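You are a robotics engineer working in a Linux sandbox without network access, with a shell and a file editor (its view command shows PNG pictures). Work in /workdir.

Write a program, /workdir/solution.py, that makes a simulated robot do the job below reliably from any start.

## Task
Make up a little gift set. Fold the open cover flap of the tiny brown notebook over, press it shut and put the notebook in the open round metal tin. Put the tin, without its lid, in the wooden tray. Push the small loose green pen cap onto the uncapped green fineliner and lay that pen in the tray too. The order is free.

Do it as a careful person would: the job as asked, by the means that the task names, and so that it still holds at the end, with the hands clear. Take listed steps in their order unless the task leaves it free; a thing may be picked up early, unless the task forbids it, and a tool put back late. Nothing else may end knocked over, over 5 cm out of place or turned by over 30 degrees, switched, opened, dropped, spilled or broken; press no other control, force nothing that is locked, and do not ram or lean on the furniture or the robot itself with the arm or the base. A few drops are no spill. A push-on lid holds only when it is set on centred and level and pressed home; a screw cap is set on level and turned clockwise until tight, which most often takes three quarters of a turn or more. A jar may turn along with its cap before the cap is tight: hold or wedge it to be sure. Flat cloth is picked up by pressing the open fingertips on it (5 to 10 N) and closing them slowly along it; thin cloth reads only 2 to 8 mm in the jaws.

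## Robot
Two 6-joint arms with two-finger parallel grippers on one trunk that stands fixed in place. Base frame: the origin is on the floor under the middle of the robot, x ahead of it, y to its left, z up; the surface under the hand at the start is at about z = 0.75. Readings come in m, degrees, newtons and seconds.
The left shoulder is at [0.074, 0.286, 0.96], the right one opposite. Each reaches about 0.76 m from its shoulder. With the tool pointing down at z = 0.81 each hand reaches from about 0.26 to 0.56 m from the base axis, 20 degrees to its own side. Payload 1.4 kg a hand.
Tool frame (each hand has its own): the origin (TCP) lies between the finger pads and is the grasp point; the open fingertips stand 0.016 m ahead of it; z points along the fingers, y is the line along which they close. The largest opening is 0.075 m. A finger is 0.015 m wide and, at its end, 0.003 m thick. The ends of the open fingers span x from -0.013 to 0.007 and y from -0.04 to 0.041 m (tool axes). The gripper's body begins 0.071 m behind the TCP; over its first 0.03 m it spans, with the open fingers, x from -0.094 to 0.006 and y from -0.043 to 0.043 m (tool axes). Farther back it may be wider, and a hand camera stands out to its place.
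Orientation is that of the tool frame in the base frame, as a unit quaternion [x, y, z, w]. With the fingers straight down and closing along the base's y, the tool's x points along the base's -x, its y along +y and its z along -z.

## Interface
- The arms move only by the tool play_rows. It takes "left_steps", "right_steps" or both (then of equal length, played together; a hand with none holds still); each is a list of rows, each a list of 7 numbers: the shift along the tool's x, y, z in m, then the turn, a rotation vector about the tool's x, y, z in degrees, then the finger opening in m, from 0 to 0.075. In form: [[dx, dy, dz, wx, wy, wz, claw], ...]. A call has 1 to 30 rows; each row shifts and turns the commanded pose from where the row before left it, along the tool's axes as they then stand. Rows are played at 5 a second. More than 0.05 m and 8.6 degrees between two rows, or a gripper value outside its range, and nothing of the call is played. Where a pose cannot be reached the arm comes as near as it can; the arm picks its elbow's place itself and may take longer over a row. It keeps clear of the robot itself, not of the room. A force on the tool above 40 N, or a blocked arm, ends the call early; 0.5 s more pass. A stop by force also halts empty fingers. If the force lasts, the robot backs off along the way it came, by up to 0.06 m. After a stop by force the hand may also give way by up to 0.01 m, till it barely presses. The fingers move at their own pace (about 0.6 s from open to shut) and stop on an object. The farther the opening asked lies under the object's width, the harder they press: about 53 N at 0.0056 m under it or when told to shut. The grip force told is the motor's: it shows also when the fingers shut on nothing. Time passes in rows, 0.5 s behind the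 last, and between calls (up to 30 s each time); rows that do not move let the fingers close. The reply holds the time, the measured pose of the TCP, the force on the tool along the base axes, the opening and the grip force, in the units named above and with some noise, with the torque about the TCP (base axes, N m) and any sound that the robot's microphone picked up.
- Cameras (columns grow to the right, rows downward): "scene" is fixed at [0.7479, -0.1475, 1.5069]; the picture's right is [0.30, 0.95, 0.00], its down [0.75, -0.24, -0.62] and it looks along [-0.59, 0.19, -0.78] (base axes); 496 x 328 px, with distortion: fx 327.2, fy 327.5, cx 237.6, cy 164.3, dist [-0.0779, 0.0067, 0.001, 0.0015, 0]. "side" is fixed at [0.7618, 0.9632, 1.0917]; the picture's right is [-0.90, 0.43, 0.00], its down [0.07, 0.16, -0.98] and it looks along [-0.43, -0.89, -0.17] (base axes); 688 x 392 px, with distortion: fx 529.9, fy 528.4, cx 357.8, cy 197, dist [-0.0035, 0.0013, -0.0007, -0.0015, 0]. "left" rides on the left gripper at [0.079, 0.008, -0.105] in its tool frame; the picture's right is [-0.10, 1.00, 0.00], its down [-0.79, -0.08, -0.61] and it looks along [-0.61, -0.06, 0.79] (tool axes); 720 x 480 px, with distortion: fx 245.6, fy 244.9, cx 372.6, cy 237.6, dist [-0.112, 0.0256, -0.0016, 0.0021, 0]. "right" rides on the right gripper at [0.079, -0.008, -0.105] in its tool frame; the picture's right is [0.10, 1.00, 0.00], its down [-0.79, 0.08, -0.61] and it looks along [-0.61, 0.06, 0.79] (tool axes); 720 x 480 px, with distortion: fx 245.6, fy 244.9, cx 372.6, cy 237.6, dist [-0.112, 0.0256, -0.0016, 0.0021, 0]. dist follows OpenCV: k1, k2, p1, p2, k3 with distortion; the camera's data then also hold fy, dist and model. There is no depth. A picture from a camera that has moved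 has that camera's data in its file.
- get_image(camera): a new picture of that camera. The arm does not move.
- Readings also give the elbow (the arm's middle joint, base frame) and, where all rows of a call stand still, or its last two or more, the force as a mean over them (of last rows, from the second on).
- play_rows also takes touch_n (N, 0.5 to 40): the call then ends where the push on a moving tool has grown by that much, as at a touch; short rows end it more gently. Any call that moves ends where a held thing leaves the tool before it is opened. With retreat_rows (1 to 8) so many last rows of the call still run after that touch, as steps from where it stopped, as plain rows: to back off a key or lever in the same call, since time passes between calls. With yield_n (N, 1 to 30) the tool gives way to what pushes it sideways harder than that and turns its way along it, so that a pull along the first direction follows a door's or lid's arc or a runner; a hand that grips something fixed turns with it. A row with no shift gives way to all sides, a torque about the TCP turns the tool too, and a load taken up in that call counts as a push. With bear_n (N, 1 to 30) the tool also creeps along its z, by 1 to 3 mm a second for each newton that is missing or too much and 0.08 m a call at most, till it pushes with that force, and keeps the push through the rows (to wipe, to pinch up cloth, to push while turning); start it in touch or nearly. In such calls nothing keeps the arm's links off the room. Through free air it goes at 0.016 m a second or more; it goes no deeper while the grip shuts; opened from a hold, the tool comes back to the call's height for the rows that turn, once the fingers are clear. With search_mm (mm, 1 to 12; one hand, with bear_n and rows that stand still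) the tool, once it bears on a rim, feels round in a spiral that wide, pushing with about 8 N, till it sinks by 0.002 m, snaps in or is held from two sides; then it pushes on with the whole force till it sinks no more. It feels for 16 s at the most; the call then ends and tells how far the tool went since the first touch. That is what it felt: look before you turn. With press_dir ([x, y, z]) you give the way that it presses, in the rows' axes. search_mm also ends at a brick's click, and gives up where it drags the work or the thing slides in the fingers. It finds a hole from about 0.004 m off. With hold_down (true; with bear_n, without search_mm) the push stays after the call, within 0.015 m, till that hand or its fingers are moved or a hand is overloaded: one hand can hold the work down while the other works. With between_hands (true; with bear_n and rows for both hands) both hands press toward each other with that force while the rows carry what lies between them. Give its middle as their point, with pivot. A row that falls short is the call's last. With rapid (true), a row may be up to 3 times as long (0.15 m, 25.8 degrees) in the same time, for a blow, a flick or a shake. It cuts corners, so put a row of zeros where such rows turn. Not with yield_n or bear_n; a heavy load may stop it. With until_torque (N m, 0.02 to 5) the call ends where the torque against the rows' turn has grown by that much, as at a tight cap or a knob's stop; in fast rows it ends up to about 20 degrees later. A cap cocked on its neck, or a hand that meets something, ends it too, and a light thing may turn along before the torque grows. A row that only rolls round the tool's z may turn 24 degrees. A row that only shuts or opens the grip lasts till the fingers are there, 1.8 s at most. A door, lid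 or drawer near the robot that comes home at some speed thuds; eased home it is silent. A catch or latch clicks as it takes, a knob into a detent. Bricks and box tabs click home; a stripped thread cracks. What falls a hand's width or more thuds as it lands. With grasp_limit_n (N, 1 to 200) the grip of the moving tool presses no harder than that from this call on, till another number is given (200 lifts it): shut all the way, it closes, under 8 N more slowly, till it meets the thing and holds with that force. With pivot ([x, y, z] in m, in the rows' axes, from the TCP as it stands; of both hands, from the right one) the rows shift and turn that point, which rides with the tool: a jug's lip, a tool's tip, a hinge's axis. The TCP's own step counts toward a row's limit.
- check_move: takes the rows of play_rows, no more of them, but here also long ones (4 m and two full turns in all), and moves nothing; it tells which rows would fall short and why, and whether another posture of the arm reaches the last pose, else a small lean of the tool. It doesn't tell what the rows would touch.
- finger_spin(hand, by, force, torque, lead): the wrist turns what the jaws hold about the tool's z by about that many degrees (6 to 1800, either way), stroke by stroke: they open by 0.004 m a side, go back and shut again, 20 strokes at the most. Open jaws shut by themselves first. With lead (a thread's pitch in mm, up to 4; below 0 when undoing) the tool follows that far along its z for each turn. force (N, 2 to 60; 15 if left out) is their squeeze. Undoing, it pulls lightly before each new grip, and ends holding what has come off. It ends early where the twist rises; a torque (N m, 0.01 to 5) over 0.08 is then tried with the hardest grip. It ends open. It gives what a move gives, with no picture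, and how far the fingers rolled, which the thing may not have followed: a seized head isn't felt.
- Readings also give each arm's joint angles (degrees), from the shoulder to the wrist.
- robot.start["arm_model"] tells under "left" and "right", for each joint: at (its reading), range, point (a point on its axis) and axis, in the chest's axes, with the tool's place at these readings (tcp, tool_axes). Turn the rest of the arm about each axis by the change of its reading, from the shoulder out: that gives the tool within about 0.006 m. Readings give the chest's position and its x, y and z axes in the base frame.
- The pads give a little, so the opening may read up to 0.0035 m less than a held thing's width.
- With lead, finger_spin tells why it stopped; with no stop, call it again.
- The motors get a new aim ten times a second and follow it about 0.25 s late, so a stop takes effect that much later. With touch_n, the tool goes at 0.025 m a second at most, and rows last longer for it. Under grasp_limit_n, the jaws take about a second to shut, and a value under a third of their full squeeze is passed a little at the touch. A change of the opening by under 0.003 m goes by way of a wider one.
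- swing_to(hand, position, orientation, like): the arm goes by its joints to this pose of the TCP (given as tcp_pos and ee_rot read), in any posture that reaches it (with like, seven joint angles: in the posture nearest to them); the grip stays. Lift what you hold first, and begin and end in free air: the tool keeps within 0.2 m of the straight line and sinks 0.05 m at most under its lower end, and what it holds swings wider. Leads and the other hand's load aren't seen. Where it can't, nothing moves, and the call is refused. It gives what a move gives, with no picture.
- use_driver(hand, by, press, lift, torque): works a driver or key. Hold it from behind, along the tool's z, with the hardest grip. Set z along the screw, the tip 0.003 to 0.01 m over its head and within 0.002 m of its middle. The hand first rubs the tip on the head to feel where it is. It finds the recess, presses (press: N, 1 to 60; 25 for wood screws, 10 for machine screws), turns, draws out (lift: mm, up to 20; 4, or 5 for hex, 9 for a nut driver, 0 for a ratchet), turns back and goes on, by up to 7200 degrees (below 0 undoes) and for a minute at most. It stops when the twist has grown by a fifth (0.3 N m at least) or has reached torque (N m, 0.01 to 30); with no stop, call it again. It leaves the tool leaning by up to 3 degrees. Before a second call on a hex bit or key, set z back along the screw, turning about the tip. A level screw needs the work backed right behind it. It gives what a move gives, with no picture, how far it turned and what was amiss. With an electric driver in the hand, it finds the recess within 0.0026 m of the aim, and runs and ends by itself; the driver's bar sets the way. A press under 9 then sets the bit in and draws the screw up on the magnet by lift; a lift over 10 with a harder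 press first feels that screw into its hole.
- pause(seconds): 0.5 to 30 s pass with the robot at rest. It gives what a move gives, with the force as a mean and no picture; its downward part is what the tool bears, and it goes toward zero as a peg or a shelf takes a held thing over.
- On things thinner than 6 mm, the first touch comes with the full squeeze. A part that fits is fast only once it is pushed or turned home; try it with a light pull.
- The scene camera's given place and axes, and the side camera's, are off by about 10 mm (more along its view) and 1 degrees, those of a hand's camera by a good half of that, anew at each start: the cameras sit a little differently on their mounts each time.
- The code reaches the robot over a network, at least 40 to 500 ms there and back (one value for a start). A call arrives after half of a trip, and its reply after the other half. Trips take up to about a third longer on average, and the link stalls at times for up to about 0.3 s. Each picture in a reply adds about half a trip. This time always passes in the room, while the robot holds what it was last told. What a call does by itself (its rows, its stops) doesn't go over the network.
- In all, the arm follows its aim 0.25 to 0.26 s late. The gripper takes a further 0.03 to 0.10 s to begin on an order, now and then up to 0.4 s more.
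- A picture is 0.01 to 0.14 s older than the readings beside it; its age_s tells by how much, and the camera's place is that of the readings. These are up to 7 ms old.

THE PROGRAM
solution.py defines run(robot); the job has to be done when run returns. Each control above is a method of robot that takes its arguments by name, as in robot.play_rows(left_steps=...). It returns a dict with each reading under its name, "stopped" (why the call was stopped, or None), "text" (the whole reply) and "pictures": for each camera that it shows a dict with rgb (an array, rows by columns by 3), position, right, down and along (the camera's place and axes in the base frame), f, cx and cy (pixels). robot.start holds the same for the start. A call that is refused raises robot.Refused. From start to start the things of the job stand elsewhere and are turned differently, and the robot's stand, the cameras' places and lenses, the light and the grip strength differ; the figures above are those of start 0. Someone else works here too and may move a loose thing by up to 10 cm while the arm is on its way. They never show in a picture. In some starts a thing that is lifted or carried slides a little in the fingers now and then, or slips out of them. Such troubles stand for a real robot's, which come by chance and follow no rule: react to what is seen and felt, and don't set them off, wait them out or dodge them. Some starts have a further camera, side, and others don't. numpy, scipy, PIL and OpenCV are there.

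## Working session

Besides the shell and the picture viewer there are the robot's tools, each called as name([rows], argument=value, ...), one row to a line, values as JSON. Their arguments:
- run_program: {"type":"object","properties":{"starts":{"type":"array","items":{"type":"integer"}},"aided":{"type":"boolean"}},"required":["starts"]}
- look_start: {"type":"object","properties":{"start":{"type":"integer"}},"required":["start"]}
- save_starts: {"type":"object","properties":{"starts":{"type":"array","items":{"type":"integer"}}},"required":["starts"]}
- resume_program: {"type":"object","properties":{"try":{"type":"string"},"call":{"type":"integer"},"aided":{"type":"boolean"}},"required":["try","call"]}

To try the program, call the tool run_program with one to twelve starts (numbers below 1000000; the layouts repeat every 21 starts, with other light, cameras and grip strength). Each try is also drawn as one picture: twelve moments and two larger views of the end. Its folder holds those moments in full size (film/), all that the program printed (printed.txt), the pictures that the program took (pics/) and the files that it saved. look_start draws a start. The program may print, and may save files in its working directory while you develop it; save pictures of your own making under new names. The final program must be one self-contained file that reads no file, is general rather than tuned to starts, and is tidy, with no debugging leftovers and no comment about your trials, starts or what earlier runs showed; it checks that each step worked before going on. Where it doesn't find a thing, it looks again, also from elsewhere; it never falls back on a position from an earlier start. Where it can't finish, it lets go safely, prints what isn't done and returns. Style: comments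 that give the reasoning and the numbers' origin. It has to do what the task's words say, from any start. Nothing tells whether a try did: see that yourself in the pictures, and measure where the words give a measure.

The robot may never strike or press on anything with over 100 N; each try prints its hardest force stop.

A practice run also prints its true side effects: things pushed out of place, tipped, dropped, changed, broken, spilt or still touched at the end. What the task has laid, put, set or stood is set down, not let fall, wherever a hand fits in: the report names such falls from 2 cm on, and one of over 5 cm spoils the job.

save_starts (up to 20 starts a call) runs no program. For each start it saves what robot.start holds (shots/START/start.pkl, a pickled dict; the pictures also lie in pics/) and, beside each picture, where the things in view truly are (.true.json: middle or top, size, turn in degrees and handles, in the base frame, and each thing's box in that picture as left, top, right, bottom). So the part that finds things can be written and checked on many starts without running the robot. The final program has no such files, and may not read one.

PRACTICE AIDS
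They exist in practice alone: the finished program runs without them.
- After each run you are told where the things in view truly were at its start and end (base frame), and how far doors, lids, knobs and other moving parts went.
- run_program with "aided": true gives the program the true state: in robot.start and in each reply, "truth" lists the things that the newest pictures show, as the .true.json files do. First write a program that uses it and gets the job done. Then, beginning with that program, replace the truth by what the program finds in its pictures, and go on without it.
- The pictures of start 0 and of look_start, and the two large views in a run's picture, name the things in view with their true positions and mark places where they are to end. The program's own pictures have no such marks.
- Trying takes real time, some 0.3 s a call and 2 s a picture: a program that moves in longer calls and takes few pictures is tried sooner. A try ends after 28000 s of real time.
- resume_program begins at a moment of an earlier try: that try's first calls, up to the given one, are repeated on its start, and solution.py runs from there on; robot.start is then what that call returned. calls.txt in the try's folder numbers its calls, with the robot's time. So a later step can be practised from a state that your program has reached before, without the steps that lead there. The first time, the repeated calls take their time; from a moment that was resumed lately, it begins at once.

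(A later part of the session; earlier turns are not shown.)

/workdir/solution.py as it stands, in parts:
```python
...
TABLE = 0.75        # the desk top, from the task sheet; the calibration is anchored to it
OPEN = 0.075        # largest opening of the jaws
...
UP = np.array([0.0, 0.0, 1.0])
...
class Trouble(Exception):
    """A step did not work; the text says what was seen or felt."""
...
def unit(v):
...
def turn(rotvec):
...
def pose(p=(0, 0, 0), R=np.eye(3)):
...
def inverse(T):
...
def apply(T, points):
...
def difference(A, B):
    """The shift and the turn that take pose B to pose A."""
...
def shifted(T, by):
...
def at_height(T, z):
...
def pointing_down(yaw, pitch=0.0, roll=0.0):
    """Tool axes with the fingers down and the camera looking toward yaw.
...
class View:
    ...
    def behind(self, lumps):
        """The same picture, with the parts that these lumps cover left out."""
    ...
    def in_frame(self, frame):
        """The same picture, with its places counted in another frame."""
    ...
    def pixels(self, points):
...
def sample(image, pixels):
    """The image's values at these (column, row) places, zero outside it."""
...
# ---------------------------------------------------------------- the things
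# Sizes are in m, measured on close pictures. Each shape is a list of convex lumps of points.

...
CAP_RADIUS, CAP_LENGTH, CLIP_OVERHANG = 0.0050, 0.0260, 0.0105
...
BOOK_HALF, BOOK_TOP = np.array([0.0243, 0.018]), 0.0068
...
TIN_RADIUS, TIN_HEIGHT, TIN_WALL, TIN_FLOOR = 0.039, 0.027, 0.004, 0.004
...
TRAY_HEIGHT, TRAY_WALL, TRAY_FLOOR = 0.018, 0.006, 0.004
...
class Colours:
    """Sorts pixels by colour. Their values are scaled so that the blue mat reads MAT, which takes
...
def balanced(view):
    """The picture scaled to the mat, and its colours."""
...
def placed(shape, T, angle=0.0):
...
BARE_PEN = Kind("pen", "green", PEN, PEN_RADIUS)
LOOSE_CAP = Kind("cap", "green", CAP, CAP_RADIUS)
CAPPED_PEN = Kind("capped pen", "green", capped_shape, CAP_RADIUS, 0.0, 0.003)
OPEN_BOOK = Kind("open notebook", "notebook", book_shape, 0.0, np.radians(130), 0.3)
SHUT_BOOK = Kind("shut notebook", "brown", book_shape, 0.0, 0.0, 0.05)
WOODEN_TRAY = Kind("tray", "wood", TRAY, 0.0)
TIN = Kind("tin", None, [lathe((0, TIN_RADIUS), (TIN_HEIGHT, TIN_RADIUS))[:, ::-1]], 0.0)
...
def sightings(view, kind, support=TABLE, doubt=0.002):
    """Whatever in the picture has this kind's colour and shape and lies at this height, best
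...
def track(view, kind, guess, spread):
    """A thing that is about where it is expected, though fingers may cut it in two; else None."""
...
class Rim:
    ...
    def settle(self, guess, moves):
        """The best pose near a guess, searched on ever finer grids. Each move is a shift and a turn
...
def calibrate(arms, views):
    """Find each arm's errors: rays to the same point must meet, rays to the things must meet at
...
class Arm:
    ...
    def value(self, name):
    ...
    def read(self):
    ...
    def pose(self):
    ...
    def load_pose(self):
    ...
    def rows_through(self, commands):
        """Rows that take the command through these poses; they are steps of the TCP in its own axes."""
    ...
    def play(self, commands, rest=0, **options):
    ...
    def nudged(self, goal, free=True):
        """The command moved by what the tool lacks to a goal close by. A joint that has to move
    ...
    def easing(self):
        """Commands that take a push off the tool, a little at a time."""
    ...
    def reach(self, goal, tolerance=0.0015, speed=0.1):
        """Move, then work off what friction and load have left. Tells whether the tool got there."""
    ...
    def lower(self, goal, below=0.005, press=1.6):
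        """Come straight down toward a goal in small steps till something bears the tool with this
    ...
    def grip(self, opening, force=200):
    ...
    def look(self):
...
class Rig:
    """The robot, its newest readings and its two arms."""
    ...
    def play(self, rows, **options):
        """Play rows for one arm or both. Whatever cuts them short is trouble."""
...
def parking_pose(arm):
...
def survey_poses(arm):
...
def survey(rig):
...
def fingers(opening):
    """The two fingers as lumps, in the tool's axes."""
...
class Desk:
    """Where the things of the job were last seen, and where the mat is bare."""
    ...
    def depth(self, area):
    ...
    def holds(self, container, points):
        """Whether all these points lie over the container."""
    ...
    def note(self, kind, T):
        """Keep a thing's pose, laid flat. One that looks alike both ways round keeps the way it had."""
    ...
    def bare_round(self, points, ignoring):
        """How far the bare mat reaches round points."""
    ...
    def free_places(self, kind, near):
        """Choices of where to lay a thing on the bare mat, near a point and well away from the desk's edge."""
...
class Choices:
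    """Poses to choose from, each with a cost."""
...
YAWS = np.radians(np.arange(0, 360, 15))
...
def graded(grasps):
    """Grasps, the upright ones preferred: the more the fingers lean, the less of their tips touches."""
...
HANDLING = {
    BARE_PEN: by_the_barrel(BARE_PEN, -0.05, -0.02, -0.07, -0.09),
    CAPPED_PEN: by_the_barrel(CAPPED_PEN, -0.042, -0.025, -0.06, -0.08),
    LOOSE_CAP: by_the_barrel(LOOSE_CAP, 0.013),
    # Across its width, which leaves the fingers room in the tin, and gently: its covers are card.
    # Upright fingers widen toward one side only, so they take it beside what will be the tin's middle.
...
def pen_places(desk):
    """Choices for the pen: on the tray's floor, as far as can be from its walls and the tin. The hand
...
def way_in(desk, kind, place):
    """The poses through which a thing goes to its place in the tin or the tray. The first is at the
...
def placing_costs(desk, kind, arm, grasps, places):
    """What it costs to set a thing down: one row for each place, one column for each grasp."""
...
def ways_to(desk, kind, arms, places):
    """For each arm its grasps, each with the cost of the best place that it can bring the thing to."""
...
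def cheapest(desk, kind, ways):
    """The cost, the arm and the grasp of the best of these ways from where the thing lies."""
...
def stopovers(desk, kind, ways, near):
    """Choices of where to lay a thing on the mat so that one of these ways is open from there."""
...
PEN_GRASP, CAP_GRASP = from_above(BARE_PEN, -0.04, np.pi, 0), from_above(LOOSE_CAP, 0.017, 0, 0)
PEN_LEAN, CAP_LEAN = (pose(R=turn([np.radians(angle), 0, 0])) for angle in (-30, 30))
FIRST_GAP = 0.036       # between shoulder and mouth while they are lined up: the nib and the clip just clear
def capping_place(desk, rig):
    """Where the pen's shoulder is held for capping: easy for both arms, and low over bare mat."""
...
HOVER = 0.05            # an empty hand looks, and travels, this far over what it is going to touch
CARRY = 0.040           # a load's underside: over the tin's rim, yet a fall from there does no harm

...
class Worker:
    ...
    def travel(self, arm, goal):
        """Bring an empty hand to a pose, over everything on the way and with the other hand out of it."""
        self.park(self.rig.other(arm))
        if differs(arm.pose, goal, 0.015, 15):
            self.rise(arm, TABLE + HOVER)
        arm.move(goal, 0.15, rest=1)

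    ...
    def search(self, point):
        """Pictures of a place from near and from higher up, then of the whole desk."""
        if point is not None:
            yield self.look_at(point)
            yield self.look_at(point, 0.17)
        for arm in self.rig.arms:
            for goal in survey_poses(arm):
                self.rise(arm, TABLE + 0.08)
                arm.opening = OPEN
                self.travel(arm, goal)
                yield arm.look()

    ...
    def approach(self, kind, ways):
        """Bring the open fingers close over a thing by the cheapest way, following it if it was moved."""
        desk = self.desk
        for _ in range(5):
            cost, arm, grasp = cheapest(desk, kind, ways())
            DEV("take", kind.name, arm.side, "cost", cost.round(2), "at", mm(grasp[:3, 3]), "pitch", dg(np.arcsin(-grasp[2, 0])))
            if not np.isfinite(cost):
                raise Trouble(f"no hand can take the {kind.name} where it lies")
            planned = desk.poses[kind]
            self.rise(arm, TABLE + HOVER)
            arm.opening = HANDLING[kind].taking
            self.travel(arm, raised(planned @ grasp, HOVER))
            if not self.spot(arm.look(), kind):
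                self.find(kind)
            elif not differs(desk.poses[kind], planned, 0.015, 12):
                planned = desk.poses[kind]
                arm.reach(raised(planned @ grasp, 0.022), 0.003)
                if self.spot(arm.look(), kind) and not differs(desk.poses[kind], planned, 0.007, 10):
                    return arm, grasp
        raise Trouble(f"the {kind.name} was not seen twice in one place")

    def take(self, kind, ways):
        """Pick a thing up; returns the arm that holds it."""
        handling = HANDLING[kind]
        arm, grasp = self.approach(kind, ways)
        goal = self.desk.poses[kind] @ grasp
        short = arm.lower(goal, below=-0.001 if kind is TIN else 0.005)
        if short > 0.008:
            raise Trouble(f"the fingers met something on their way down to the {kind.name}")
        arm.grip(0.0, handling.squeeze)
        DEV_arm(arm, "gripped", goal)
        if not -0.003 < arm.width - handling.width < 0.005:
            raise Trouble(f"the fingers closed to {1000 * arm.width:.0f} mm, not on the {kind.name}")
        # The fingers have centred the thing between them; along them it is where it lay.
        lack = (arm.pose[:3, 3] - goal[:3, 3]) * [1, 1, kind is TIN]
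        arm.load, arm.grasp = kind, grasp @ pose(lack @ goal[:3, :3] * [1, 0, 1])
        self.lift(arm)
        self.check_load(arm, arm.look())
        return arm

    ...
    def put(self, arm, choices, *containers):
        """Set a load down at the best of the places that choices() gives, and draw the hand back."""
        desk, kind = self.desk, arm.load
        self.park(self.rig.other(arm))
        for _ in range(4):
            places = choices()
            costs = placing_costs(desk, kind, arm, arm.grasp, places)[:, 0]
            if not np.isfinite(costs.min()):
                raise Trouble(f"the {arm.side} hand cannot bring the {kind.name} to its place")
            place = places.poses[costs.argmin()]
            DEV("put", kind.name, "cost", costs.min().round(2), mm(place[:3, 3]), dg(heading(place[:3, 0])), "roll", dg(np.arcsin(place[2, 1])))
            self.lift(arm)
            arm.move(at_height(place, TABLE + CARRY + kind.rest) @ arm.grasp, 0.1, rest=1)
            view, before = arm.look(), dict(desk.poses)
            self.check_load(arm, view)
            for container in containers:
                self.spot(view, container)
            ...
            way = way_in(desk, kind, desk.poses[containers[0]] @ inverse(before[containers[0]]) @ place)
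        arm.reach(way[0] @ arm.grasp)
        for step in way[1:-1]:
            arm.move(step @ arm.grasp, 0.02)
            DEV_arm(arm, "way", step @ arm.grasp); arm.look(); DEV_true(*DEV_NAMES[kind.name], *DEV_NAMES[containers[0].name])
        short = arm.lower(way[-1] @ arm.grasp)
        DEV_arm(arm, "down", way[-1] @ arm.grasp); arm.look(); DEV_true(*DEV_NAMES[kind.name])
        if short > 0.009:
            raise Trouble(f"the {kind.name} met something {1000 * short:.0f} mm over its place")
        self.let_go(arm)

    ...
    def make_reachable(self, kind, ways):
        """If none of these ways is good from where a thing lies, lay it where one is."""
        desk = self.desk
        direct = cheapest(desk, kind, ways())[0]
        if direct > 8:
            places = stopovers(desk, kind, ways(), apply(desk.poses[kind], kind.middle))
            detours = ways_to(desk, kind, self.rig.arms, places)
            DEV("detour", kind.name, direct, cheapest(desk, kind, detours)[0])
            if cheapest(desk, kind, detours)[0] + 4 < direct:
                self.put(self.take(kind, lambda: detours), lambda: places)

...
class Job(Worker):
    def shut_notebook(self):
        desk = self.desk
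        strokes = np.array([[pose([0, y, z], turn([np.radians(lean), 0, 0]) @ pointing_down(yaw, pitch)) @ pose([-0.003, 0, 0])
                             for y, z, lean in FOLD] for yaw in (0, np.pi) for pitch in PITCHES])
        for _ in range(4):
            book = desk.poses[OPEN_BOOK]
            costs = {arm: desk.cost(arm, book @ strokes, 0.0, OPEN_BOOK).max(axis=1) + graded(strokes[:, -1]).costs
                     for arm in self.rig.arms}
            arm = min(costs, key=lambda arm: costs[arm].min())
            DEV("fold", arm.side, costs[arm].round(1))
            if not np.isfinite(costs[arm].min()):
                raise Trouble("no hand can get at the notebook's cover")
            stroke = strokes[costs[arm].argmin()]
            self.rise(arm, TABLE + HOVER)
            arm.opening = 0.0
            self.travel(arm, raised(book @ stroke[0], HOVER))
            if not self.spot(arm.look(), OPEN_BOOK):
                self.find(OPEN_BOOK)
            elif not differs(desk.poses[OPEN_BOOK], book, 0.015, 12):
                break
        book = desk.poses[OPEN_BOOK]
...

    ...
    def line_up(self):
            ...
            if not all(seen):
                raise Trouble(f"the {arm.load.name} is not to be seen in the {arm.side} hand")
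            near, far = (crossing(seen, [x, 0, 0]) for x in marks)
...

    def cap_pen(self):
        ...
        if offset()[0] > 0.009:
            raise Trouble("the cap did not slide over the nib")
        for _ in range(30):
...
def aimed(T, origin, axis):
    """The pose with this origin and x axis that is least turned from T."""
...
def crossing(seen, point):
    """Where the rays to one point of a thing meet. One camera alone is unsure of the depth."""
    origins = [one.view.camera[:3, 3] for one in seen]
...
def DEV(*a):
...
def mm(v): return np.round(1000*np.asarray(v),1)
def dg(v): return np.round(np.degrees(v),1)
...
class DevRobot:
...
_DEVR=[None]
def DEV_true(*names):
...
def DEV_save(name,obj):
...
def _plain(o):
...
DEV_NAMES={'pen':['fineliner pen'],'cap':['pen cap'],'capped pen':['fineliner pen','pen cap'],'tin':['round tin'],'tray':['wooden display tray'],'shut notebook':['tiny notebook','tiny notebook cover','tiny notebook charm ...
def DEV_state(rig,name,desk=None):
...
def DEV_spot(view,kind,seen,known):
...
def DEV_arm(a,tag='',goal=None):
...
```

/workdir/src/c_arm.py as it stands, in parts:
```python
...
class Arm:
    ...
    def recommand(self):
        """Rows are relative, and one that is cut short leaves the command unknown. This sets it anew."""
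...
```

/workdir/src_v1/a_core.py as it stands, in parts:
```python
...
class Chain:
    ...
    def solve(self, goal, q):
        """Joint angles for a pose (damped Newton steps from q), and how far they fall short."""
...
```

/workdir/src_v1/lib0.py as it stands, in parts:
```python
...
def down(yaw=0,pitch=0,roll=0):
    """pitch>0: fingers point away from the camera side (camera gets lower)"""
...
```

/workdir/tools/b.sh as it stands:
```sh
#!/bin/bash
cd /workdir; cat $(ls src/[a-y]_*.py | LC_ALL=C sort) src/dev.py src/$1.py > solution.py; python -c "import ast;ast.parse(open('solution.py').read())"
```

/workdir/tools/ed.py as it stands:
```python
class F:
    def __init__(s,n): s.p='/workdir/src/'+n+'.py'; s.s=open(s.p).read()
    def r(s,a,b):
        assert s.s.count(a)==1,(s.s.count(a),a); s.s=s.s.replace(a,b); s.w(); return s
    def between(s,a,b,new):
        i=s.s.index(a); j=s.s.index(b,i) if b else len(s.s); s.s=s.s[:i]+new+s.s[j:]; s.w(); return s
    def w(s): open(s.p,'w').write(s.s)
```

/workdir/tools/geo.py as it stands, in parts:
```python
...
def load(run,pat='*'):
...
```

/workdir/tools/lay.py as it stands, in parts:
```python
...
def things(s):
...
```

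```bash
cd /workdir && cp -r src src_v2 && cat > src/f_job.py <<'E'
# ---------------------------------------------------------------- looking

HOVER = 0.05            # an empty hand looks, and travels, this far over what it is going to touch
CARRY = 0.038           # a load's underside: over the tin's rim, yet a fall from there does no harm


def raised(T, by):
    return shifted(T, UP * by)


def differs(A, B, shift, angle):
    change = difference(A, B)
    return np.linalg.norm(change[:2]) > shift or np.linalg.norm(change[3:]) > np.radians(angle)


class Watcher:
    """Moves the empty hands about, and keeps the desk's record true by their pictures."""

    def __init__(self, rig, desk):
        self.rig, self.desk = rig, desk
        self.latest = None, None        # the last picture of a search, and the readings that it goes with

    @staticmethod
    def rise(arm, height):
        if arm.pose[2, 3] < height - 0.008:
            arm.move(at_height(arm.pose, height), 0.06)

    def park(self, arm):
        if not arm.load and differs(arm.pose, parking_pose(arm), 0.03, 15):
            self.rise(arm, TABLE + 0.08)
            arm.move(parking_pose(arm))

    def travel(self, arm, goal, opening):
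        """Bring an empty hand to a pose, over everything on the way and with the other hand out of it."""
        self.park(self.rig.other(arm))
        self.rise(arm, TABLE + HOVER)
        arm.opening = opening
        arm.move(goal, 0.15, rest=1)

    def sight(self, view, kind, known):
        """A thing as a picture shows it, or None. One that isn't where it was must be in full sight."""
        # The tin hides and mirrors what is near it, and the notebook has nearly the tray's colour.
        masked = {WOODEN_TRAY: (TIN, SHUT_BOOK), CAPPED_PEN: (TIN,)}.get(kind, ())
        in_front = [(one, self.desk.poses[one]) for one in masked if one in self.desk.poses]
        in_front = dict(in_front + [(arm.load, arm.load_pose) for arm in self.rig.arms if arm.load])
        lumps = [lump for one, T in in_front.items() for lump in placed(one.shape, T)]
        view = view.behind(lumps + (placed(fingers(view.width), view.tool) if kind in (TIN, WOODEN_TRAY) else []))
        if known is not None and kind is not TIN:
            seen = track(view, kind, known, [0.01, 0.01, 0.0015, kind.roll, 0, 0.1])
            if seen and seen.score > 0.8 and seen.in_sight > (0.25 if kind is WOODEN_TRAY else 0.5):
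                return seen
        support = TABLE if known is None else known[2, 3] - kind.rest
        needed = 0.4 if kind is TIN else 0.65 if masked else 0.9        # part of a circle tells where all of it is
        return next((one for one in sightings(view, kind, support, 0.005) if one.in_sight > needed and
                     (known is None or np.linalg.norm(one.middle - apply(known, kind.middle)) < 0.22)), None)

    def spot(self, view, *states):
        """Note where a picture shows a thing, and in which of its states; returns that state or None."""
        known = self.desk.pose_of(states)
        seen = max(filter(None, [self.sight(view, kind, known) for kind in states]), key=lambda one: one.score, default=None)
        DEV_spot(view, seen.kind if seen else states[0], seen, known)
        if not seen or (seen.kind is SHUT_BOOK and not self.desk.holds(TIN, seen.middle) and page_beside(seen)):
            return None
        self.desk.poses[seen.kind] = seen.pose if known is None else known
        self.desk.note(seen.kind, seen.pose)
        for kind in set(states) - {seen.kind}:
            self.desk.poses.pop(kind, None)
        return seen.kind

    def look_at(self, point, height):
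        """A picture of a place. The camera sees best what lies straight under it."""
        tools = np.array([pose([*point[:2], TABLE], pointing_down(yaw, pitch)) @ pose([-0.03, 0, -height])
                          for pitch in PITCHES for yaw in YAWS])
        costs = {arm: self.desk.cost(arm, tools, OPEN) + graded(tools).costs + np.linalg.norm(tools - arm.pose, axis=(1, 2))
                 + 5 * np.linalg.norm(arm.pose[:2, 3] - point[:2]) for arm in self.rig.arms}
        arm = min(costs, key=lambda arm: costs[arm].min())
        if np.isfinite(costs[arm].min()):
            self.travel(arm, tools[costs[arm].argmin()], OPEN)
        return arm.look()

    def search(self, point):
        """Pictures of a place from near and from higher up, then of the whole desk."""
        if point is not None:
            view, reading = self.latest
            if reading is self.rig.reading and np.linalg.norm(view.camera[:2, 3] - point[:2]) < 0.13:
                yield view
            yield self.look_at(point, 0.10)
            yield self.look_at(point, 0.17)
        for arm in self.rig.arms:
            for goal in survey_poses(arm):
                self.rise(arm, TABLE + 0.08)
                self.travel(arm, goal, OPEN)
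                yield arm.look()

    def find(self, *states):
        """Look for a thing, which may be in any of these states, till it is seen; returns its state."""
        if any(arm.load for arm in self.rig.arms):
            raise Trouble(f"the {states[0].name} is not where it was")
        known = self.desk.pose_of(states)
        for view in self.search(None if known is None else apply(known, states[0].middle)):
            self.latest = view, self.rig.reading
            state = self.spot(view, *states)
            if state:
                return state
        raise Trouble(f"the {states[0].name} is nowhere to be seen")


# ---------------------------------------------------------------- handling things

class Worker(Watcher):
    """Takes and sets down things."""

    def approach(self, kind, ways):
        """Bring the open fingers close over a thing by the cheapest way, following it if it was moved."""
        desk = self.desk
        for _ in range(5):
            cost, arm, grasp = cheapest(desk, kind, ways())
            DEV("take", kind.name, arm.side, "cost", cost.round(2), "at", mm(grasp[:3, 3]), "pitch", dg(np.arcsin(-grasp[2, 0])))
            if not np.isfinite(cost):
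                raise Trouble(f"no hand can take the {kind.name} where it lies")
            planned = desk.poses[kind]
            self.travel(arm, raised(planned @ grasp, HOVER), HANDLING[kind].taking)
            if not self.spot(arm.look(), kind):
                self.find(kind)
            elif not differs(desk.poses[kind], planned, 0.015, 12):
                planned = desk.poses[kind]
                arm.reach(raised(planned @ grasp, 0.022), 0.003)
                if self.spot(arm.look(), kind) and not differs(desk.poses[kind], planned, 0.007, 10):
                    return arm, grasp
        raise Trouble(f"the {kind.name} was not seen twice in one place")

    def take(self, kind, ways):
        """Pick a thing up; returns the arm that holds it."""
        arm, grasp = self.approach(kind, ways)
        goal = self.desk.poses[kind] @ grasp
        if arm.lower(goal, below=-0.001 if kind is TIN else 0.005) > 0.008:
            raise Trouble(f"the fingers met something on their way down to the {kind.name}")
        arm.grip(0.0, HANDLING[kind].squeeze)
        DEV_arm(arm, "gripped", goal)
        if not HANDLING[kind].fits(arm.width):
            raise Trouble(f"the fingers closed to {1000 * arm.width:.0f} mm, not on the {kind.name}")
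        # The fingers have centred the thing between them; along them it is where it lay.
        lack = (arm.pose[:3, 3] - goal[:3, 3]) * [1, 1, kind is TIN]
        arm.load, arm.grasp = kind, grasp @ pose(lack @ goal[:3, :3] * [1, 0, 1])
        self.lift(arm)
        self.check_load(arm, arm.look())
        return arm

    def lift(self, arm):
        self.rise(arm, arm.pose[2, 3] + TABLE + CARRY + arm.load.rest - arm.load_pose[2, 3])

    @staticmethod
    def check_load(arm, view):
        """Feel that a load is still in the fingers, and see how it lies there. It can slide along
        the pads and pivot between them. Of the cap too little shows for one camera."""
        kind = arm.load
        DEV_true(*DEV_NAMES[kind.name])
        if not HANDLING[kind].fits(arm.width):
            raise Trouble(f"the {kind.name} has slipped in the fingers")
        if kind is LOOSE_CAP:
            return
        if kind is TIN:
            x, y, z = arm.grasp[:3, :3].T
            seen = Rim(view.in_frame(view.tool).behind(fingers(view.width))).settle(
                inverse(arm.grasp), np.array([[*0.008 * x, 0, 0, 0], [*0.008 * z, 0, 0, 0], [0, 0, 0, *0.2 * y]]))
        else:
            seen = track(view.in_frame(view.tool), kind, inverse(arm.grasp), [0.004, 0.001, 0.001, kind.roll, 0.03, 0.02])
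        if seen and seen.score > 0.45:
            DEV("   slid", mm(seen.middle - apply(inverse(arm.grasp), kind.middle)), dg(difference(seen.pose, inverse(arm.grasp))[3:]), round(seen.score, 2))
            arm.grasp = inverse(aimed(inverse(arm.grasp), seen.pose[:3, 3], seen.pose[:3, 0]) if kind.roll else seen.pose)

    def carry(self, arm, choices, containers):
        """Bring a load over the best of the places that choices() gives, following the containers
        if they were moved; returns that place."""
        desk, kind = self.desk, arm.load
        self.park(self.rig.other(arm))
        for _ in range(4):
            places = choices()
            costs = placing_costs(desk, kind, arm, arm.grasp, places)[:, 0]
            if not np.isfinite(costs.min()):
                raise Trouble(f"the {arm.side} hand cannot bring the {kind.name} to its place")
            place = places.poses[costs.argmin()]
            DEV("put", kind.name, "cost", costs.min().round(2), mm(place[:3, 3]), dg(heading(place[:3, 0])), "roll", dg(np.arcsin(place[2, 1])))
            self.lift(arm)
            arm.move(at_height(place, TABLE + CARRY + kind.rest) @ arm.grasp, 0.1, rest=1)
            view, before = arm.look(), dict(desk.poses)
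            self.check_load(arm, view)
            if not containers:
                return place
            if not self.spot(view, containers[0]):
                raise Trouble(f"the {containers[0].name} is not where it was")
            for other in containers[1:]:
                self.spot(view, other)
            if not any(differs(desk.poses[one], before[one], 0.008, 5) for one in containers):
                return desk.poses[containers[0]] @ inverse(before[containers[0]]) @ place
        raise Trouble(f"the {containers[0].name} was not seen twice in one place")

    def put(self, arm, choices, *containers):
        """Set a load down on the mat or in the first of these containers, and draw the hand back."""
        kind, place = arm.load, self.carry(arm, choices, containers)
        way = way_in(self.desk, kind, place) if containers else [raised(place, 0.033), place]
        arm.reach(way[0] @ arm.grasp)
        for step in way[1:-1]:
            arm.move(step @ arm.grasp, 0.02)
            DEV_arm(arm, "way", step @ arm.grasp)
        short = arm.lower(way[-1] @ arm.grasp)
        DEV_arm(arm, "down", way[-1] @ arm.grasp); DEV_look(arm, kind)
        if containers and short > 0.6 * (containers[0].size[2] - TRAY_FLOOR):     # nearer its rim than its floor
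            raise Trouble(f"the {kind.name} met something {1000 * short:.0f} mm over its place")
        self.let_go(arm)

    def let_go(self, arm):
        kind, arm.load = arm.load, None
        self.desk.move(kind, arm.load_pose)
        arm.grip(min(OPEN, arm.width + HANDLING[kind].leaving))
        self.rise(arm, TABLE + HOVER + 0.01)

    def make_reachable(self, kind, ways):
        """If none of these ways is good from where a thing lies, lay it where one is."""
        desk = self.desk
        direct = cheapest(desk, kind, ways())[0]
        if direct > 8:
            places = stopovers(desk, kind, ways(), apply(desk.poses[kind], kind.middle))
            detours = ways_to(desk, kind, self.rig.arms, places)
            DEV("detour", kind.name, direct, cheapest(desk, kind, detours)[0])
            if cheapest(desk, kind, detours)[0] + 4 < direct:
                self.put(self.take(kind, lambda: detours), lambda: places)

    def lies_in(self, kind, container):
        self.find(container)
        self.find(kind)
        return self.desk.inside(kind, container)

    def bring(self, kind, choices, *containers):
        """Put a thing into the first of these containers unless it is there, and see that it is."""
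        def ways():
            return ways_to(self.desk, kind, self.rig.arms, choices(self.desk))

        if not self.lies_in(kind, containers[0]):
            self.make_reachable(kind, ways)
            self.put(self.take(kind, ways), lambda: choices(self.desk), *containers)
            if not self.lies_in(kind, containers[0]):
                raise Trouble(f"the {kind.name} has not come to lie in the {containers[0].name}")
            DEV_true(*DEV_NAMES[kind.name], *DEV_NAMES[containers[0].name]); DEV_state(self.rig, kind.name.split()[-1], self.desk)

    def free_hand(self, arm):
        """After trouble: lay a load on the bare mat, let go of anything else, and rise."""
        desk, kind = self.desk, arm.load
        if kind and arm.width > 0.001:
            if desk.bare_round(apply(arm.load_pose, kind.footprint), desk.riding_with(kind)).min() > 0:
                arm.lower(shifted(arm.pose, UP * (TABLE + kind.rest - arm.load_pose[2, 3])))
            else:
                self.put(arm, lambda: desk.free_places(kind, apply(arm.load_pose, kind.middle)))
        if arm.load:
            self.let_go(arm)
        elif arm.opening < arm.width - 0.001:
            arm.grip(min(OPEN, arm.width + 0.01))
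        self.rise(arm, TABLE + HOVER + 0.01)


E
cat > src/g_steps.py <<'E'
# ---------------------------------------------------------------- capping

def crossing(seen, point):
    """Where the rays to one point of a thing meet. One camera alone is unsure of the depth."""
    origins = [one.view.camera[:3, 3] for one in seen]
    rays = [unit(apply(one.pose, point) - origin) for one, origin in zip(seen, origins)]
    across = [np.eye(3) - np.outer(ray, ray) for ray in rays]
    return np.linalg.solve(sum(across), sum(A @ origin for A, origin in zip(across, origins)))


class Capping:
    """The right hand holds the pen, with its shoulder at place; the left brings the cap."""

    def __init__(self, rig, place):
        self.rig, self.left, self.right, self.place = rig, rig.left, rig.right, place

    @property
    def mouth(self):
        """Where the cap's mouth is, in the pen's frame."""
        return apply(inverse(self.right.load_pose), self.left.load_pose[:3, 3])

    def lead(self, arm):
        """How far an arm's command lies beyond its hand, toward the other hand."""
        return -arm.sign * (arm.command - arm.read)[:3, 3] @ self.place[:3, 0]

    def cap_at(self, gap):
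        """The left hand's pose with the cap on the pen's axis, this far short of home."""
        pen = self.right.load_pose
        return aimed(self.place @ CAP_LEAN, apply(pen, [gap, 0, 0]), pen[:3, 0]) @ self.left.grasp

    def stand_by(self):
        """Hold the cap where the two cameras can turn past each other."""
        self.left.move(self.place @ pose([FIRST_GAP + 0.005, -0.06, 0]) @ CAP_LEAN @ self.left.grasp, 0.1)

    def measure(self):
        """See with both cameras how pen and cap lie in the fingers."""
        views = [arm.look() for arm in self.rig.arms]
        for arm, marks in ((self.right, (-0.03, 0.02)), (self.left, (0.0, 0.025))):
            guess = arm.load_pose
            seen = [track(view, arm.load, guess, [0.004, 0.004, 0.004, arm.load.roll, 0.05, 0.05]) for view in views]
            if not all(seen):
                raise Trouble(f"the {arm.load.name} is not to be seen in the {arm.side} hand")
            near, far = (crossing(seen, [x, 0, 0]) for x in marks)
            axis = unit(far - near)
            arm.grasp = inverse(aimed(guess, near - marks[0] * axis, axis)) @ arm.pose
        DEV_rel(self, "measured")

    def line_up(self):
        self.stand_by()
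        self.right.reach(self.place @ PEN_LEAN @ self.right.grasp, 0.003)
        self.left.reach(self.cap_at(FIRST_GAP + 0.004), 0.002, 0.05)
        for _ in range(6):
            self.measure()
            if np.linalg.norm(self.mouth[1:]) < 0.0015:     # the nib's cone guides the mouth from 3 mm off
                return
            self.left.reach(self.cap_at(FIRST_GAP), 0.001)
        raise Trouble("the cap could not be lined up with the pen")

    def slide_on(self):
        for _ in range(30):
            gap = self.mouth[0]
            if gap < 0.003 or self.lead(self.left) > 0.015:
                break
            self.left.play([self.left.nudged(self.cap_at(gap - 0.003), gap > 0.015)])
            DEV_rel(self, "slide")
        if self.mouth[0] > 0.006:
            raise Trouble("the cap did not slide over the nib")

    def press(self, step):
        """Move both commands toward each other, while the pen stays at its place."""
        left, right, gap = self.left, self.right, self.mouth[0]
        left.grasp = inverse(self.cap_at(gap) @ inverse(left.grasp)) @ left.pose     # the cap now rides on the pen
        goals = {right: self.place @ pose([step, 0, 0]) @ PEN_LEAN, left: self.place @ pose([gap - step, 0, 0]) @ CAP_LEAN}
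        self.rig.play({arm: arm.rows_through([arm.nudged(goal @ arm.grasp, False)]) for arm, goal in goals.items()})
        DEV_rel(self, "push")

    def push_home(self):
        self.rig.sounds = ""
        for _ in range(30):
            if "snap" in self.rig.sounds or self.lead(self.left) + self.lead(self.right) > 0.14:
                break
            self.press(0.004)

    def ease(self):
        self.rig.play({arm: arm.rows_through(arm.easing()) for arm in self.rig.arms})
        DEV_rel(self, "eased")

    def part(self):
        """Take the cap back off, so that each hand can lay its load down."""
        self.ease()
        if np.linalg.norm(self.mouth[1:]) < 0.03:
            self.left.move(self.cap_at(FIRST_GAP + 0.005), 0.03)
            self.stand_by()


# ---------------------------------------------------------------- the job

# The way of the shut fingertips in the notebook's frame: y, z (m) and their lean (degrees). They reach
# under the cover and push it upright. Then they lean over its free edge and come down with it:
# the long lever and the downward rub keep the light notebook from sliding away.
FOLD = [(-0.058, 0.023, 35), (-0.028, 0.023, 30), (-0.019, 0.025, -5), (-0.010, 0.024, -20), (-0.001, 0.019, -20),
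        (0.005, 0.014, -10)]


class Job(Worker):
    def behind_cover(self):
        """Bring shut fingers over where the fold begins; returns the arm and its stroke."""
        desk = self.desk
        strokes = np.array([[pose([0, y, z], turn([np.radians(lean), 0, 0]) @ pointing_down(yaw, pitch)) @ pose([-0.003, 0, 0])
                             for y, z, lean in FOLD] for yaw in (0, np.pi) for pitch in PITCHES])
        for _ in range(4):
            book = desk.poses[OPEN_BOOK]
            costs = {arm: desk.cost(arm, book @ strokes, 0.0, OPEN_BOOK).max(axis=1) + graded(strokes[:, -1]).costs
                     for arm in self.rig.arms}
            arm = min(costs, key=lambda arm: costs[arm].min())
            DEV("fold", arm.side, costs[arm].round(1))
            if not np.isfinite(costs[arm].min()):
                raise Trouble("no hand can get at the notebook's cover")
            stroke = strokes[costs[arm].argmin()]
            self.travel(arm, raised(book @ stroke[0], HOVER), 0.0)
            if not self.spot(arm.look(), OPEN_BOOK):
                self.find(OPEN_BOOK)
            elif not differs(desk.poses[OPEN_BOOK], book, 0.015, 12):
                return arm, desk.poses[OPEN_BOOK] @ stroke
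        raise Trouble("the notebook was not seen twice in one place")

    def shut_notebook(self):
        arm, stroke = self.behind_cover()
        arm.reach(stroke[0], 0.002)
        for step in stroke[1:]:
            arm.move(step, 0.03)
        short = arm.lower(at_height(stroke[-1], self.desk.poses[OPEN_BOOK][2, 3] + BOOK_TOP), press=5)
        DEV("pressed", mm(short))
        self.rise(arm, TABLE + HOVER)

    def cap_pen(self):
        desk, left, right = self.desk, self.rig.left, self.rig.right
        ways = {BARE_PEN: lambda: {right: Choices(PEN_GRASP)}, LOOSE_CAP: lambda: {left: Choices(CAP_GRASP)}}
        self.find(LOOSE_CAP)
        for kind in (BARE_PEN, LOOSE_CAP):
            self.make_reachable(kind, ways[kind])
        capping = Capping(self.rig, capping_place(desk, self.rig))
        self.take(BARE_PEN, ways[BARE_PEN])
        waiting = capping.place @ PEN_LEAN @ right.grasp        # a hand's length and a half from where the left one works
        right.move(shifted(waiting, [0, min(-0.02, desk.poses[LOOSE_CAP][1, 3] - 0.28 - waiting[1, 3]), 0]), 0.1)
        self.check_load(right, right.look())
        self.take(LOOSE_CAP, ways[LOOSE_CAP])
        try:
            capping.line_up()
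            DEV_state(self.rig, "lined", desk); DEV_capping(capping)
            capping.slide_on()
            capping.push_home()
        except Trouble:
            capping.part()
            raise
        capping.ease()
        DEV_look(right, CAPPED_PEN)
        left.load, right.load = None, CAPPED_PEN
        del desk.poses[BARE_PEN], desk.poses[LOOSE_CAP]
        left.grip(0.04)
        left.move(left.pose @ pose([-0.02, 0, -0.05]), 0.05)
        left.move(shifted(left.pose, capping.place[:3, :3] @ [0, -0.1, 0.02]))
        onward = ways_to(desk, CAPPED_PEN, self.rig.arms, pen_places(desk))
        places = stopovers(desk, CAPPED_PEN, onward, apply(capping.place, CAPPED_PEN.middle))
        self.put(right, lambda: places)

    def pack_notebook(self):
        if self.find(OPEN_BOOK, SHUT_BOOK) is OPEN_BOOK:
            self.shut_notebook()
            if self.find(SHUT_BOOK, OPEN_BOOK) is OPEN_BOOK:
                raise Trouble("the notebook's cover is still open")
            DEV_true(*DEV_NAMES["shut notebook"]); DEV_state(self.rig, "fold", self.desk)
        self.bring(SHUT_BOOK, book_places, TIN)
        self.bring(TIN, tin_places, WOODEN_TRAY)

    def pack_pen(self):
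        self.find(WOODEN_TRAY)
        if self.find(BARE_PEN, CAPPED_PEN) is BARE_PEN:
            self.cap_pen()
            if self.find(BARE_PEN, CAPPED_PEN) is BARE_PEN:
                raise Trouble("the cap has not stayed on the pen")
            DEV_true(*DEV_NAMES["capped pen"]); DEV_state(self.rig, "cap", self.desk)
        self.bring(CAPPED_PEN, pen_places, WOODEN_TRAY, *[TIN] * (TIN in self.desk.poses))

    def free_hands(self):
        for arm in self.rig.arms:
            for _ in range(3):
                try:
                    self.rig.regain()
                    self.free_hand(arm)
                    break
                except Trouble as trouble:
                    print(f"While freeing the {arm.side} hand: {trouble}."); DEV("TROUBLE freeing", trouble)

    def persist(self, part, tries):
        """Go at a part of the job till it is done. Each go begins by looking how far it has got.
        Returns None, or the trouble that was too much."""
        last = None
        for _ in range(tries):
            try:
                return part()
            except Trouble as trouble:
                last = trouble
                print(f"Setback: {trouble}."); DEV("TROUBLE", trouble); DEV_state(self.rig, f"trouble{_DEVR[0].n}", self.desk)
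                self.free_hands()
        return last

    def complete(self):
        parts = {"the shut notebook in the tin, in the tray": self.pack_notebook,
                 "the capped pen in the tray": self.pack_pen}
        for tries in (7, 3):        # the second round sees that all still holds, and mends what does not
            troubles = {name: self.persist(part, tries) for name, part in parts.items()}
        for arm in self.rig.arms:
            self.persist(lambda: self.park(arm), 3)
        for name, trouble in troubles.items():
            print(f"Not done: {name}; {trouble}." if trouble else f"Done: {name}.")


E
python - <<'E'
exec(open('/workdir/tools/ed.py').read())
f=F('a_core')
f.r('''def heading(v):''','''def aimed(T, origin, axis):
    """The pose with this origin and x axis that is least turned from T."""
    normal = np.cross(T[:3, 0], axis)
    return pose(origin, turn(unit(normal) * np.arctan2(np.linalg.norm(normal), T[:3, 0] @ axis)) @ T[:3, :3])


def heading(v):''')
f=F('b_afind')
f.r('''    For a shape that can open, also how far it is expected to be open, and by how much that may vary."""

    def __init__(self, name, colour, shape, rest, angle=0.0, leeway=0.0):''','''    For a shape that can open, also how far it is expected to be open, and by how much that may vary.
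    For one with a clip, how far that may lie rolled to a side."""

    def __init__(self, name, colour, shape, rest, angle=0.0, leeway=0.0, roll=0.0):''')
f.r('self.angle, self.leeway = angle, leeway','self.angle, self.leeway, self.roll = angle, leeway, roll')
f.r('CAP, CAP_RADIUS)','CAP, CAP_RADIUS, roll=0.7)').r('CAP_RADIUS, 0.0, 0.003)','CAP_RADIUS, 0.0, 0.003, roll=0.7)')
f.r('''        roll = 0.7 if kind in (LOOSE_CAP, CAPPED_PEN) else 0.0      # the clip may lie to either side
''','').r('doubt / 3, roll, 0','doubt / 3, kind.roll, 0')
f.r('''class Rim:''','''def page_beside(seen):
    """Whether white paper lies beside what looks like the shut notebook: then it is the open cover."""
    strips = np.array([[(x, side * y, BOOK_TOP) for x in (-0.012, 0, 0.012) for y in (0.026, 0.031, 0.036)] for side in (-1, 1)])
    values = sample(balanced(seen.view)[0], seen.view.pixels(apply(seen.pose, strips)))
    return Colours(values).white.mean(axis=1).max() > 0.5


class Rim:''')
f=F('a_core')
f.r('''        other = copy.copy(self)
        other.covered''','''        balanced(self)
        other = copy.copy(self)
        other.covered''')
f=F('c_arm')
f.between('''    def recommand(self):''','''    def grip(self''','')
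f.r('''        self.wariness = 0.0  ''','''        self.astray = False                     # whether a move was cut short, which leaves the command unsure
        self.wariness = 0.0  ''')
f.between('''            if reason:''','''

# Poses from which''','''            if reason:
                for arm in rows:
                    arm.astray = True
                    arm.wariness += 0.005 * ("robot's body" in self.reading["text"])
                    if count > 1:
                        arm.command = arm.read
                raise Trouble(f"the move ended early ({reason})")

    def regain(self):
        """Rows count from the last command. Where that is unsure, set it anew to where the hand is."""
        for arm in self.arms:
            if arm.astray:
                here = arm.read
                try:
                    self.reading = self.robot.swing_to(hand=arm.side, position=arm.value("tcp_pos").tolist(),
                                                       orientation=arm.value("ee_rot").tolist(),
                                                       like=arm.value("joint angles").tolist())
                    arm.command, arm.astray = here, False
                except self.robot.Refused:
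                    print(f"The {arm.side} hand is too near the robot to be commanded anew.")
''')
f=F('d_plan')
f.r('''    def floor_under(self''','''    def inside(self, kind, container):
        """Whether a thing lies within a container's walls, as near as a picture tells (3 mm)."""
        points = apply(inverse(self.poses[container]) @ self.poses[kind], kind.footprint)
        DEV("   inside", kind.name, mm(container.beside(points).max() + WALLS[container]))
        return container.beside(points).max() < 0.003 - WALLS[container]

    def pose_of(self, states):
        return next((self.poses[kind] for kind in states if kind in self.poses), None)

    def riding_with(self, kind):
        """A thing, and what lies in it."""
        full = kind is TIN and SHUT_BOOK in self.poses and self.holds(TIN, self.poses[SHUT_BOOK][:3, 3])
        return [kind, SHUT_BOOK] if full else [kind]

    def move(self, kind, T):
        """Note that a thing was brought to this pose, with what lies in it."""
        for one, relative in [(one, inverse(self.poses[kind]) @ self.poses[one]) for one in self.riding_with(kind)[1:]]:
            self.note(kind, T)
            self.poses[one] = T @ relative
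            self.note(one, T @ relative)
        self.poses[kind] = T
        self.note(kind, T)

    def floor_under(self''')
f.r('''                if kind in (TIN, WOODEN_TRAY):
                    beside = np.maximum(beside, -beside - (TIN_WALL if kind is TIN else TRAY_WALL))''','''                if kind in WALLS:
                    beside = np.maximum(beside, -beside - WALLS[kind])''')
f.r('''CLUTTER_HEIGHT = 0.03 ''','''WALLS = {TIN: TIN_WALL, WOODEN_TRAY: TRAY_WALL}
CLUTTER_HEIGHT = 0.03 ''')
f.r('[kind, SHUT_BOOK] if kind is TIN and self.in_tin else [kind]','self.riding_with(kind)')
f.between('''
    @property
    def in_tin''','''

def crowding''','')
f.between('class Handling:','def by_the_barrel','''class Handling:
    """How a thing is taken: the grasps, its width there, the opening to take it, how much wider
    the jaws go to leave it, and the squeeze (N)."""

    def __init__(self, grasps, width, taking, leaving, squeeze):
        self.grasps, self.width, self.squeeze = graded(grasps), width, squeeze
        self.taking, self.leaving = taking, leaving

    def fits(self, opening):
        return -0.003 < opening - self.width < 0.005        # the pads give by up to 3 mm


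''')
f.r('0.026, 0.017, 200','0.026, 0.008, 200').r('0.054, 0.047, 10','0.054, 0.010, 10').r('0.019, 0.014, 200','0.019, 0.010, 200')
f.r('''pose([0, side * (TIN_RADIUS - TIN_WALL / 2), 0.015], pointing_down(0, pitch))
''','''pose([0.008 * pitch - 0.004, side * (TIN_RADIUS - TIN_WALL / 2), 0.015], pointing_down(0, pitch))
''')
f=F('dev')
f.r("a.__dict__.update(s); a.rig=rig","a.wariness=0; a.astray=False; a.__dict__.update(s); a.rig=rig")
f.s+='''
def DEV_look(arm,kind):
    if _DEVR[0].truth is not None: arm.look(); DEV_true(*DEV_NAMES[kind.name])
def DEV_rel(c,tag):
    left,right,place=c.left,c.right,c.place
    DEV(f'[{_DEVR[0].n}]', tag, mm(c.mouth), dg((inverse(right.load_pose) @ left.load_pose)[1:3, 0]), 'F', (left.force @ place[:3, 0]).round(1),(right.force @ place[:3, 0]).round(1), 'lead', mm((left.command - left.read)[:3, 3] @ place[:3, :3]).round(), mm((right.command - right.read)[:3, 3] @ place[:3, :3]).round())
def DEV_capping(c): pass
'''
f.w()
E
cat > src/e9.py <<'E'
def run(robot):
    robot=DevRobot(robot); rig=Rig(robot)
    try:
        views=survey(rig); DEV_save('survey',[_plain(v) for v in views])
        calibrate(rig.arms,views); desk=Desk(views); DEV({k.name:mm(apply(T,k.middle)) for k,T in desk.poses.items()}); DEV_state(rig,'calib',desk)
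        Job(rig,desk).complete()
    except Exception: DEV(traceback.format_exc())
E
cat > src/e12.py <<'E'
def DEV_capping(c):
    rig=c.rig
    def dist():
        c.right.look(); t=DEV_true('fineliner pen','pen cap')
        if all(t): DEV('DIST',mm(np.linalg.norm(np.subtract(t[0]['centre'],t[1]['centre']))))
    for limit in (0.15,0.04,0.15,0.15):
        c.slide_on(); rig.sounds=''
        while c.lead(c.left)+c.lead(c.right)<limit and 'snap' not in rig.sounds: c.press(0.004)
        DEV_rel(c,'PUSHED '+rig.sounds); dist(); c.ease(); dist(); g=c.mouth[0]; rig.sounds=''
        while c.lead(c.left)+c.lead(c.right)>-0.1 and c.mouth[0]<g+0.012: c.press(-0.002)
        DEV_rel(c,'PULLED '+rig.sounds); c.ease()
        c.left.move(c.cap_at(FIRST_GAP+0.005),0.03); c.left.grasp=CAP_GRASP; c.line_up()
def run(robot):
    robot=DevRobot(robot); rig=Rig(robot)
    try:
        views=survey(rig); DEV_save('survey',[_plain(v) for v in views])
        calibrate(rig.arms,views); desk=Desk(views); DEV({k.name:mm(apply(T,k.middle)) for k,T in desk.poses.items()}); DEV_state(rig,'calib',desk)
        job=Job(rig,desk); job.persist(job.pack_pen,2)
    except Exception: DEV(traceback.format_exc())
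E
tools/b.sh e12; python -m pyflakes solution.py 2>&1 | head
```

```text
python3.13: No module named pyflakes
```

run_program(starts=[11,5], aided=true)

```text
start 11: the program ran to its end; ended at 475 s after 359 calls; force stops 0; side effects: none; picture: runs/021_start11/film.png
truly, at the start (base frame, m): tiny notebook cover middle [0.52, -0.163, 0.764], turned to 131.4 degrees (shut 0.0, open 180.0); tiny notebook middle [0.52, -0.134, 0.753], turned -90.0 degrees; round tin middle [0.416, -0.046, 0.764], turned -53.0 degrees; wooden display tray middle [0.618, 0.114, 0.759], turned -112.0 degrees; fineliner pen middle [0.419, 0.08, 0.755], turned -90.0 degrees; pen cap middle [0.491, 0.141, 0.756], turned -45.0 degrees; eighth tiny notebook leaf middle [0.52, -0.134, 0.756], turned to 0.0 degrees (shut 0.0, open 180.0)
truly, at the end (base frame, m): tiny notebook cover middle [0.52, -0.163, 0.764], turned to 131.4 degrees (shut 0.0, open 180.0); tiny notebook middle [0.52, -0.134, 0.753], turned -90.0 degrees; round tin middle [0.416, -0.046, 0.764], turned -53.0 degrees; wooden display tray middle [0.618, 0.114, 0.759], turned -112.0 degrees; fineliner pen middle [0.469, -0.108, 0.755], turned -64.0 degrees; pen cap middle [0.401, 0.045, 0.756], turned 1.0 degrees; eighth tiny notebook leaf middle [0.52, -0.134, 0.756], turned to 0.0 degrees (shut 0.0, open 180.0); seventh tiny notebook leaf middle [0.52, -0.134, 0.755], turned to 0.0 degrees (shut 0.0, open 180.0); sixth tiny notebook leaf middle [0.52, -0.134, 0.755], turned to 0.0 degrees (shut 0.0, open 180.0); fifth tiny notebook leaf middle [0.52, -0.134, 0.754], turned to 0.0 degrees (shut 0.0, open 180.0); third tiny notebook leaf middle [0.52, -0.134, 0.753], turned to 0.0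 degrees (shut 0.0, open 180.0); second tiny notebook leaf middle [0.52, -0.134, 0.753], turned to 0.0 degrees (shut 0.0, open 180.0); first tiny notebook leaf middle [0.52, -0.134, 0.752], turned to 0.0 degrees (shut 0.0, open 180.0); tiny notebook charm middle [0.551, -0.156, 0.755], turned to 0.0 degrees (shut -70.0, open 70.0); pen cap middle [0.725, -0.256, 0.756], turned -123.0 degrees; pen cap middle [0.728, -0.275, 0.756], turned -134.0 degrees
truly, parts that move: tiny notebook cover turns from 0 (shut) to 180 (open) degrees: 131.4 at the start, 131.4 to 131.4 on the way, 131.4 at the end; eighth tiny notebook leaf turns from 0 (shut) to 180 (open) degrees: 0 at the start, 0 to 0 on the way, 0 at the end; tiny notebook charm turns from -70 (shut) to 70 (open) degrees: 0 at the start, 0 to 0 on the way, 0 at the end; thirteenth tiny sketchbook leaf turns from 0 (shut) to 180 (open) degrees: 111 at the start, 111 to 111 on the way, 111 at the end; fifth tiny notebook leaf turns from 0 (shut) to 180 (open) degrees: 0 at the start, 0 to 0 on the way, 0 at the end; third tiny notebook leaf turns from 0 (shut) to 180 (open) degrees: 0 at the start, 0 to 0 on the way, 0 at the end; twelfth tiny sketchbook leaf turns from 0 (shut) to 180 (open) degrees: 6.8 at the start, 6.8 to 6.8 on the way, 6.8 at the end; eleventh tiny sketchbook leaf turns from 0 (shut) to 180 (open) degrees: 4.7 at the start, 4.7 to 4.7 on the way, 4.7 at the end
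Setback: the cap is not to be seen in the left hand.
Setback: the cap is not to be seen in the left hand.

start 5: the program ran to its end; ended at 273 s after 205 calls; force stops 0; side effects: none; picture: runs/021_start5/film.png
truly, at the start (base frame, m): tiny notebook cover middle [0.42, -0.163, 0.764], turned to 131.4 degrees (shut 0.0, open 180.0); tiny notebook middle [0.42, -0.134, 0.753], turned -90.0 degrees; round tin middle [0.387, -0.011, 0.764], turned -135.0 degrees; wooden display tray middle [0.559, -0.02, 0.759], turned 80.0 degrees; fineliner pen middle [0.319, 0.08, 0.755], turned -90.0 degrees; pen cap middle [0.391, 0.141, 0.756], turned -45.0 degrees; eighth tiny notebook leaf middle [0.42, -0.134, 0.756], turned to 0.0 degrees (shut 0.0, open 180.0); tiny notebook charm middle [0.451, -0.156, 0.755], turned to 0.0 degrees (shut -70.0, open 70.0); thirteenth tiny sketchbook leaf middle [0.605, -0.41, 0.769], turned to 111.0 degrees (shut 0.0, open 180.0); tiny sketchbook cover middle [0.605, -0.415, 0.766], turned to 126.2 degrees (shut 0.0, open 180.0); twelfth tiny sketchbook leaf middle [0.605, -0.387, 0.759], turned to 6.8 degrees (shut 0.0, open 180.0); tiny sketchbook middle [0.605, -0.386, 0.753], turned -89.0 degrees; art brush middle [0.68, 0.15, 0.755], turned -90.0 degrees; cobalt gel pen middle [0.629, -0.457, 0.757], turned 151.0 degrees; gel pen middle [0.632, -0.495, 0.757], turned 138.0 degrees; drawing card middle [0.565, -0.7, 0.75], turned -86.0 degrees
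truly, at the end (base frame, m): tiny notebook cover middle [0.42, -0.163, 0.764], turned to 131.4 degrees (shut 0.0, open 180.0); tiny notebook middle [0.42, -0.134, 0.753], turned -90.0 degrees; round tin middle [0.394, -0.065, 0.764], turned -167.0 degrees; wooden display tray middle [0.559, -0.02, 0.759], turned 80.0 degrees; fineliner pen middle [0.407, -0.083, 0.782], turned -57.0 degrees; eighth tiny notebook leaf middle [0.42, -0.134, 0.756], turned to 0.0 degrees (shut 0.0, open 180.0); seventh tiny notebook leaf middle [0.42, -0.134, 0.755], turned to 0.0 degrees (shut 0.0, open 180.0); sixth tiny notebook leaf middle [0.42, -0.134, 0.755], turned to 0.0 degrees (shut 0.0, open 180.0); fifth tiny notebook leaf middle [0.42, -0.134, 0.754], turned to 0.0 degrees (shut 0.0, open 180.0); third tiny notebook leaf middle [0.42, -0.134, 0.753], turned to 0.0 degrees (shut 0.0, open 180.0); second tiny notebook leaf middle [0.42, -0.134, 0.753], turned to 0.0 degrees (shut 0.0, open 180.0); tiny notebook charm middle [0.451, -0.156, 0.755], turned to 0.0 degrees (shut -70.0, open 70.0); pen cap middle [0.32, -0.121, 0.755], turned -51.0 degrees; pen cap middle [0.625, -0.256, 0.756], turned -123.0 degrees; pen cap middle [0.628, -0.275, 0.756], turned -134.0 degrees; fineliner pen middle [0.634, -0.297, 0.755], turned 45.0 degrees
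truly, parts that move: tiny notebook cover turns from 0 (shut) to 180 (open) degrees: 131.4 at the start, 131.4 to 131.4 on the way, 131.4 at the end; eighth tiny notebook leaf turns from 0 (shut) to 180 (open) degrees: 0 at the start, 0 to 0 on the way, 0 at the end; tiny notebook charm turns from -70 (shut) to 70 (open) degrees: 0 at the start, 0 to 0 on the way, 0 at the end; thirteenth tiny sketchbook leaf turns from 0 (shut) to 180 (open) degrees: 111 at the start, 111 to 111 on the way, 111 at the end; tiny sketchbook cover turns from 0 (shut) to 180 (open) degrees: 126.2 at the start, 126.2 to 126.2 on the way, 126.2 at the end; twelfth tiny sketchbook leaf turns from 0 (shut) to 180 (open) degrees: 6.8 at the start, 6.8 to 6.8 on the way, 6.8 at the end; eleventh tiny sketchbook leaf turns from 0 (shut) to 180 (open) degrees: 4.7 at the start, 4.7 to 4.7 on the way, 4.7 at the end; tenth tiny sketchbook leaf turns from 0 (shut) to 180 (open) degrees: 3.2 at the start, 3.2 to 3.2 on the way, 3.2 at the end
Setback: the cap is not to be seen in the left hand.
Setback: the pen was not seen twice in one place.
```

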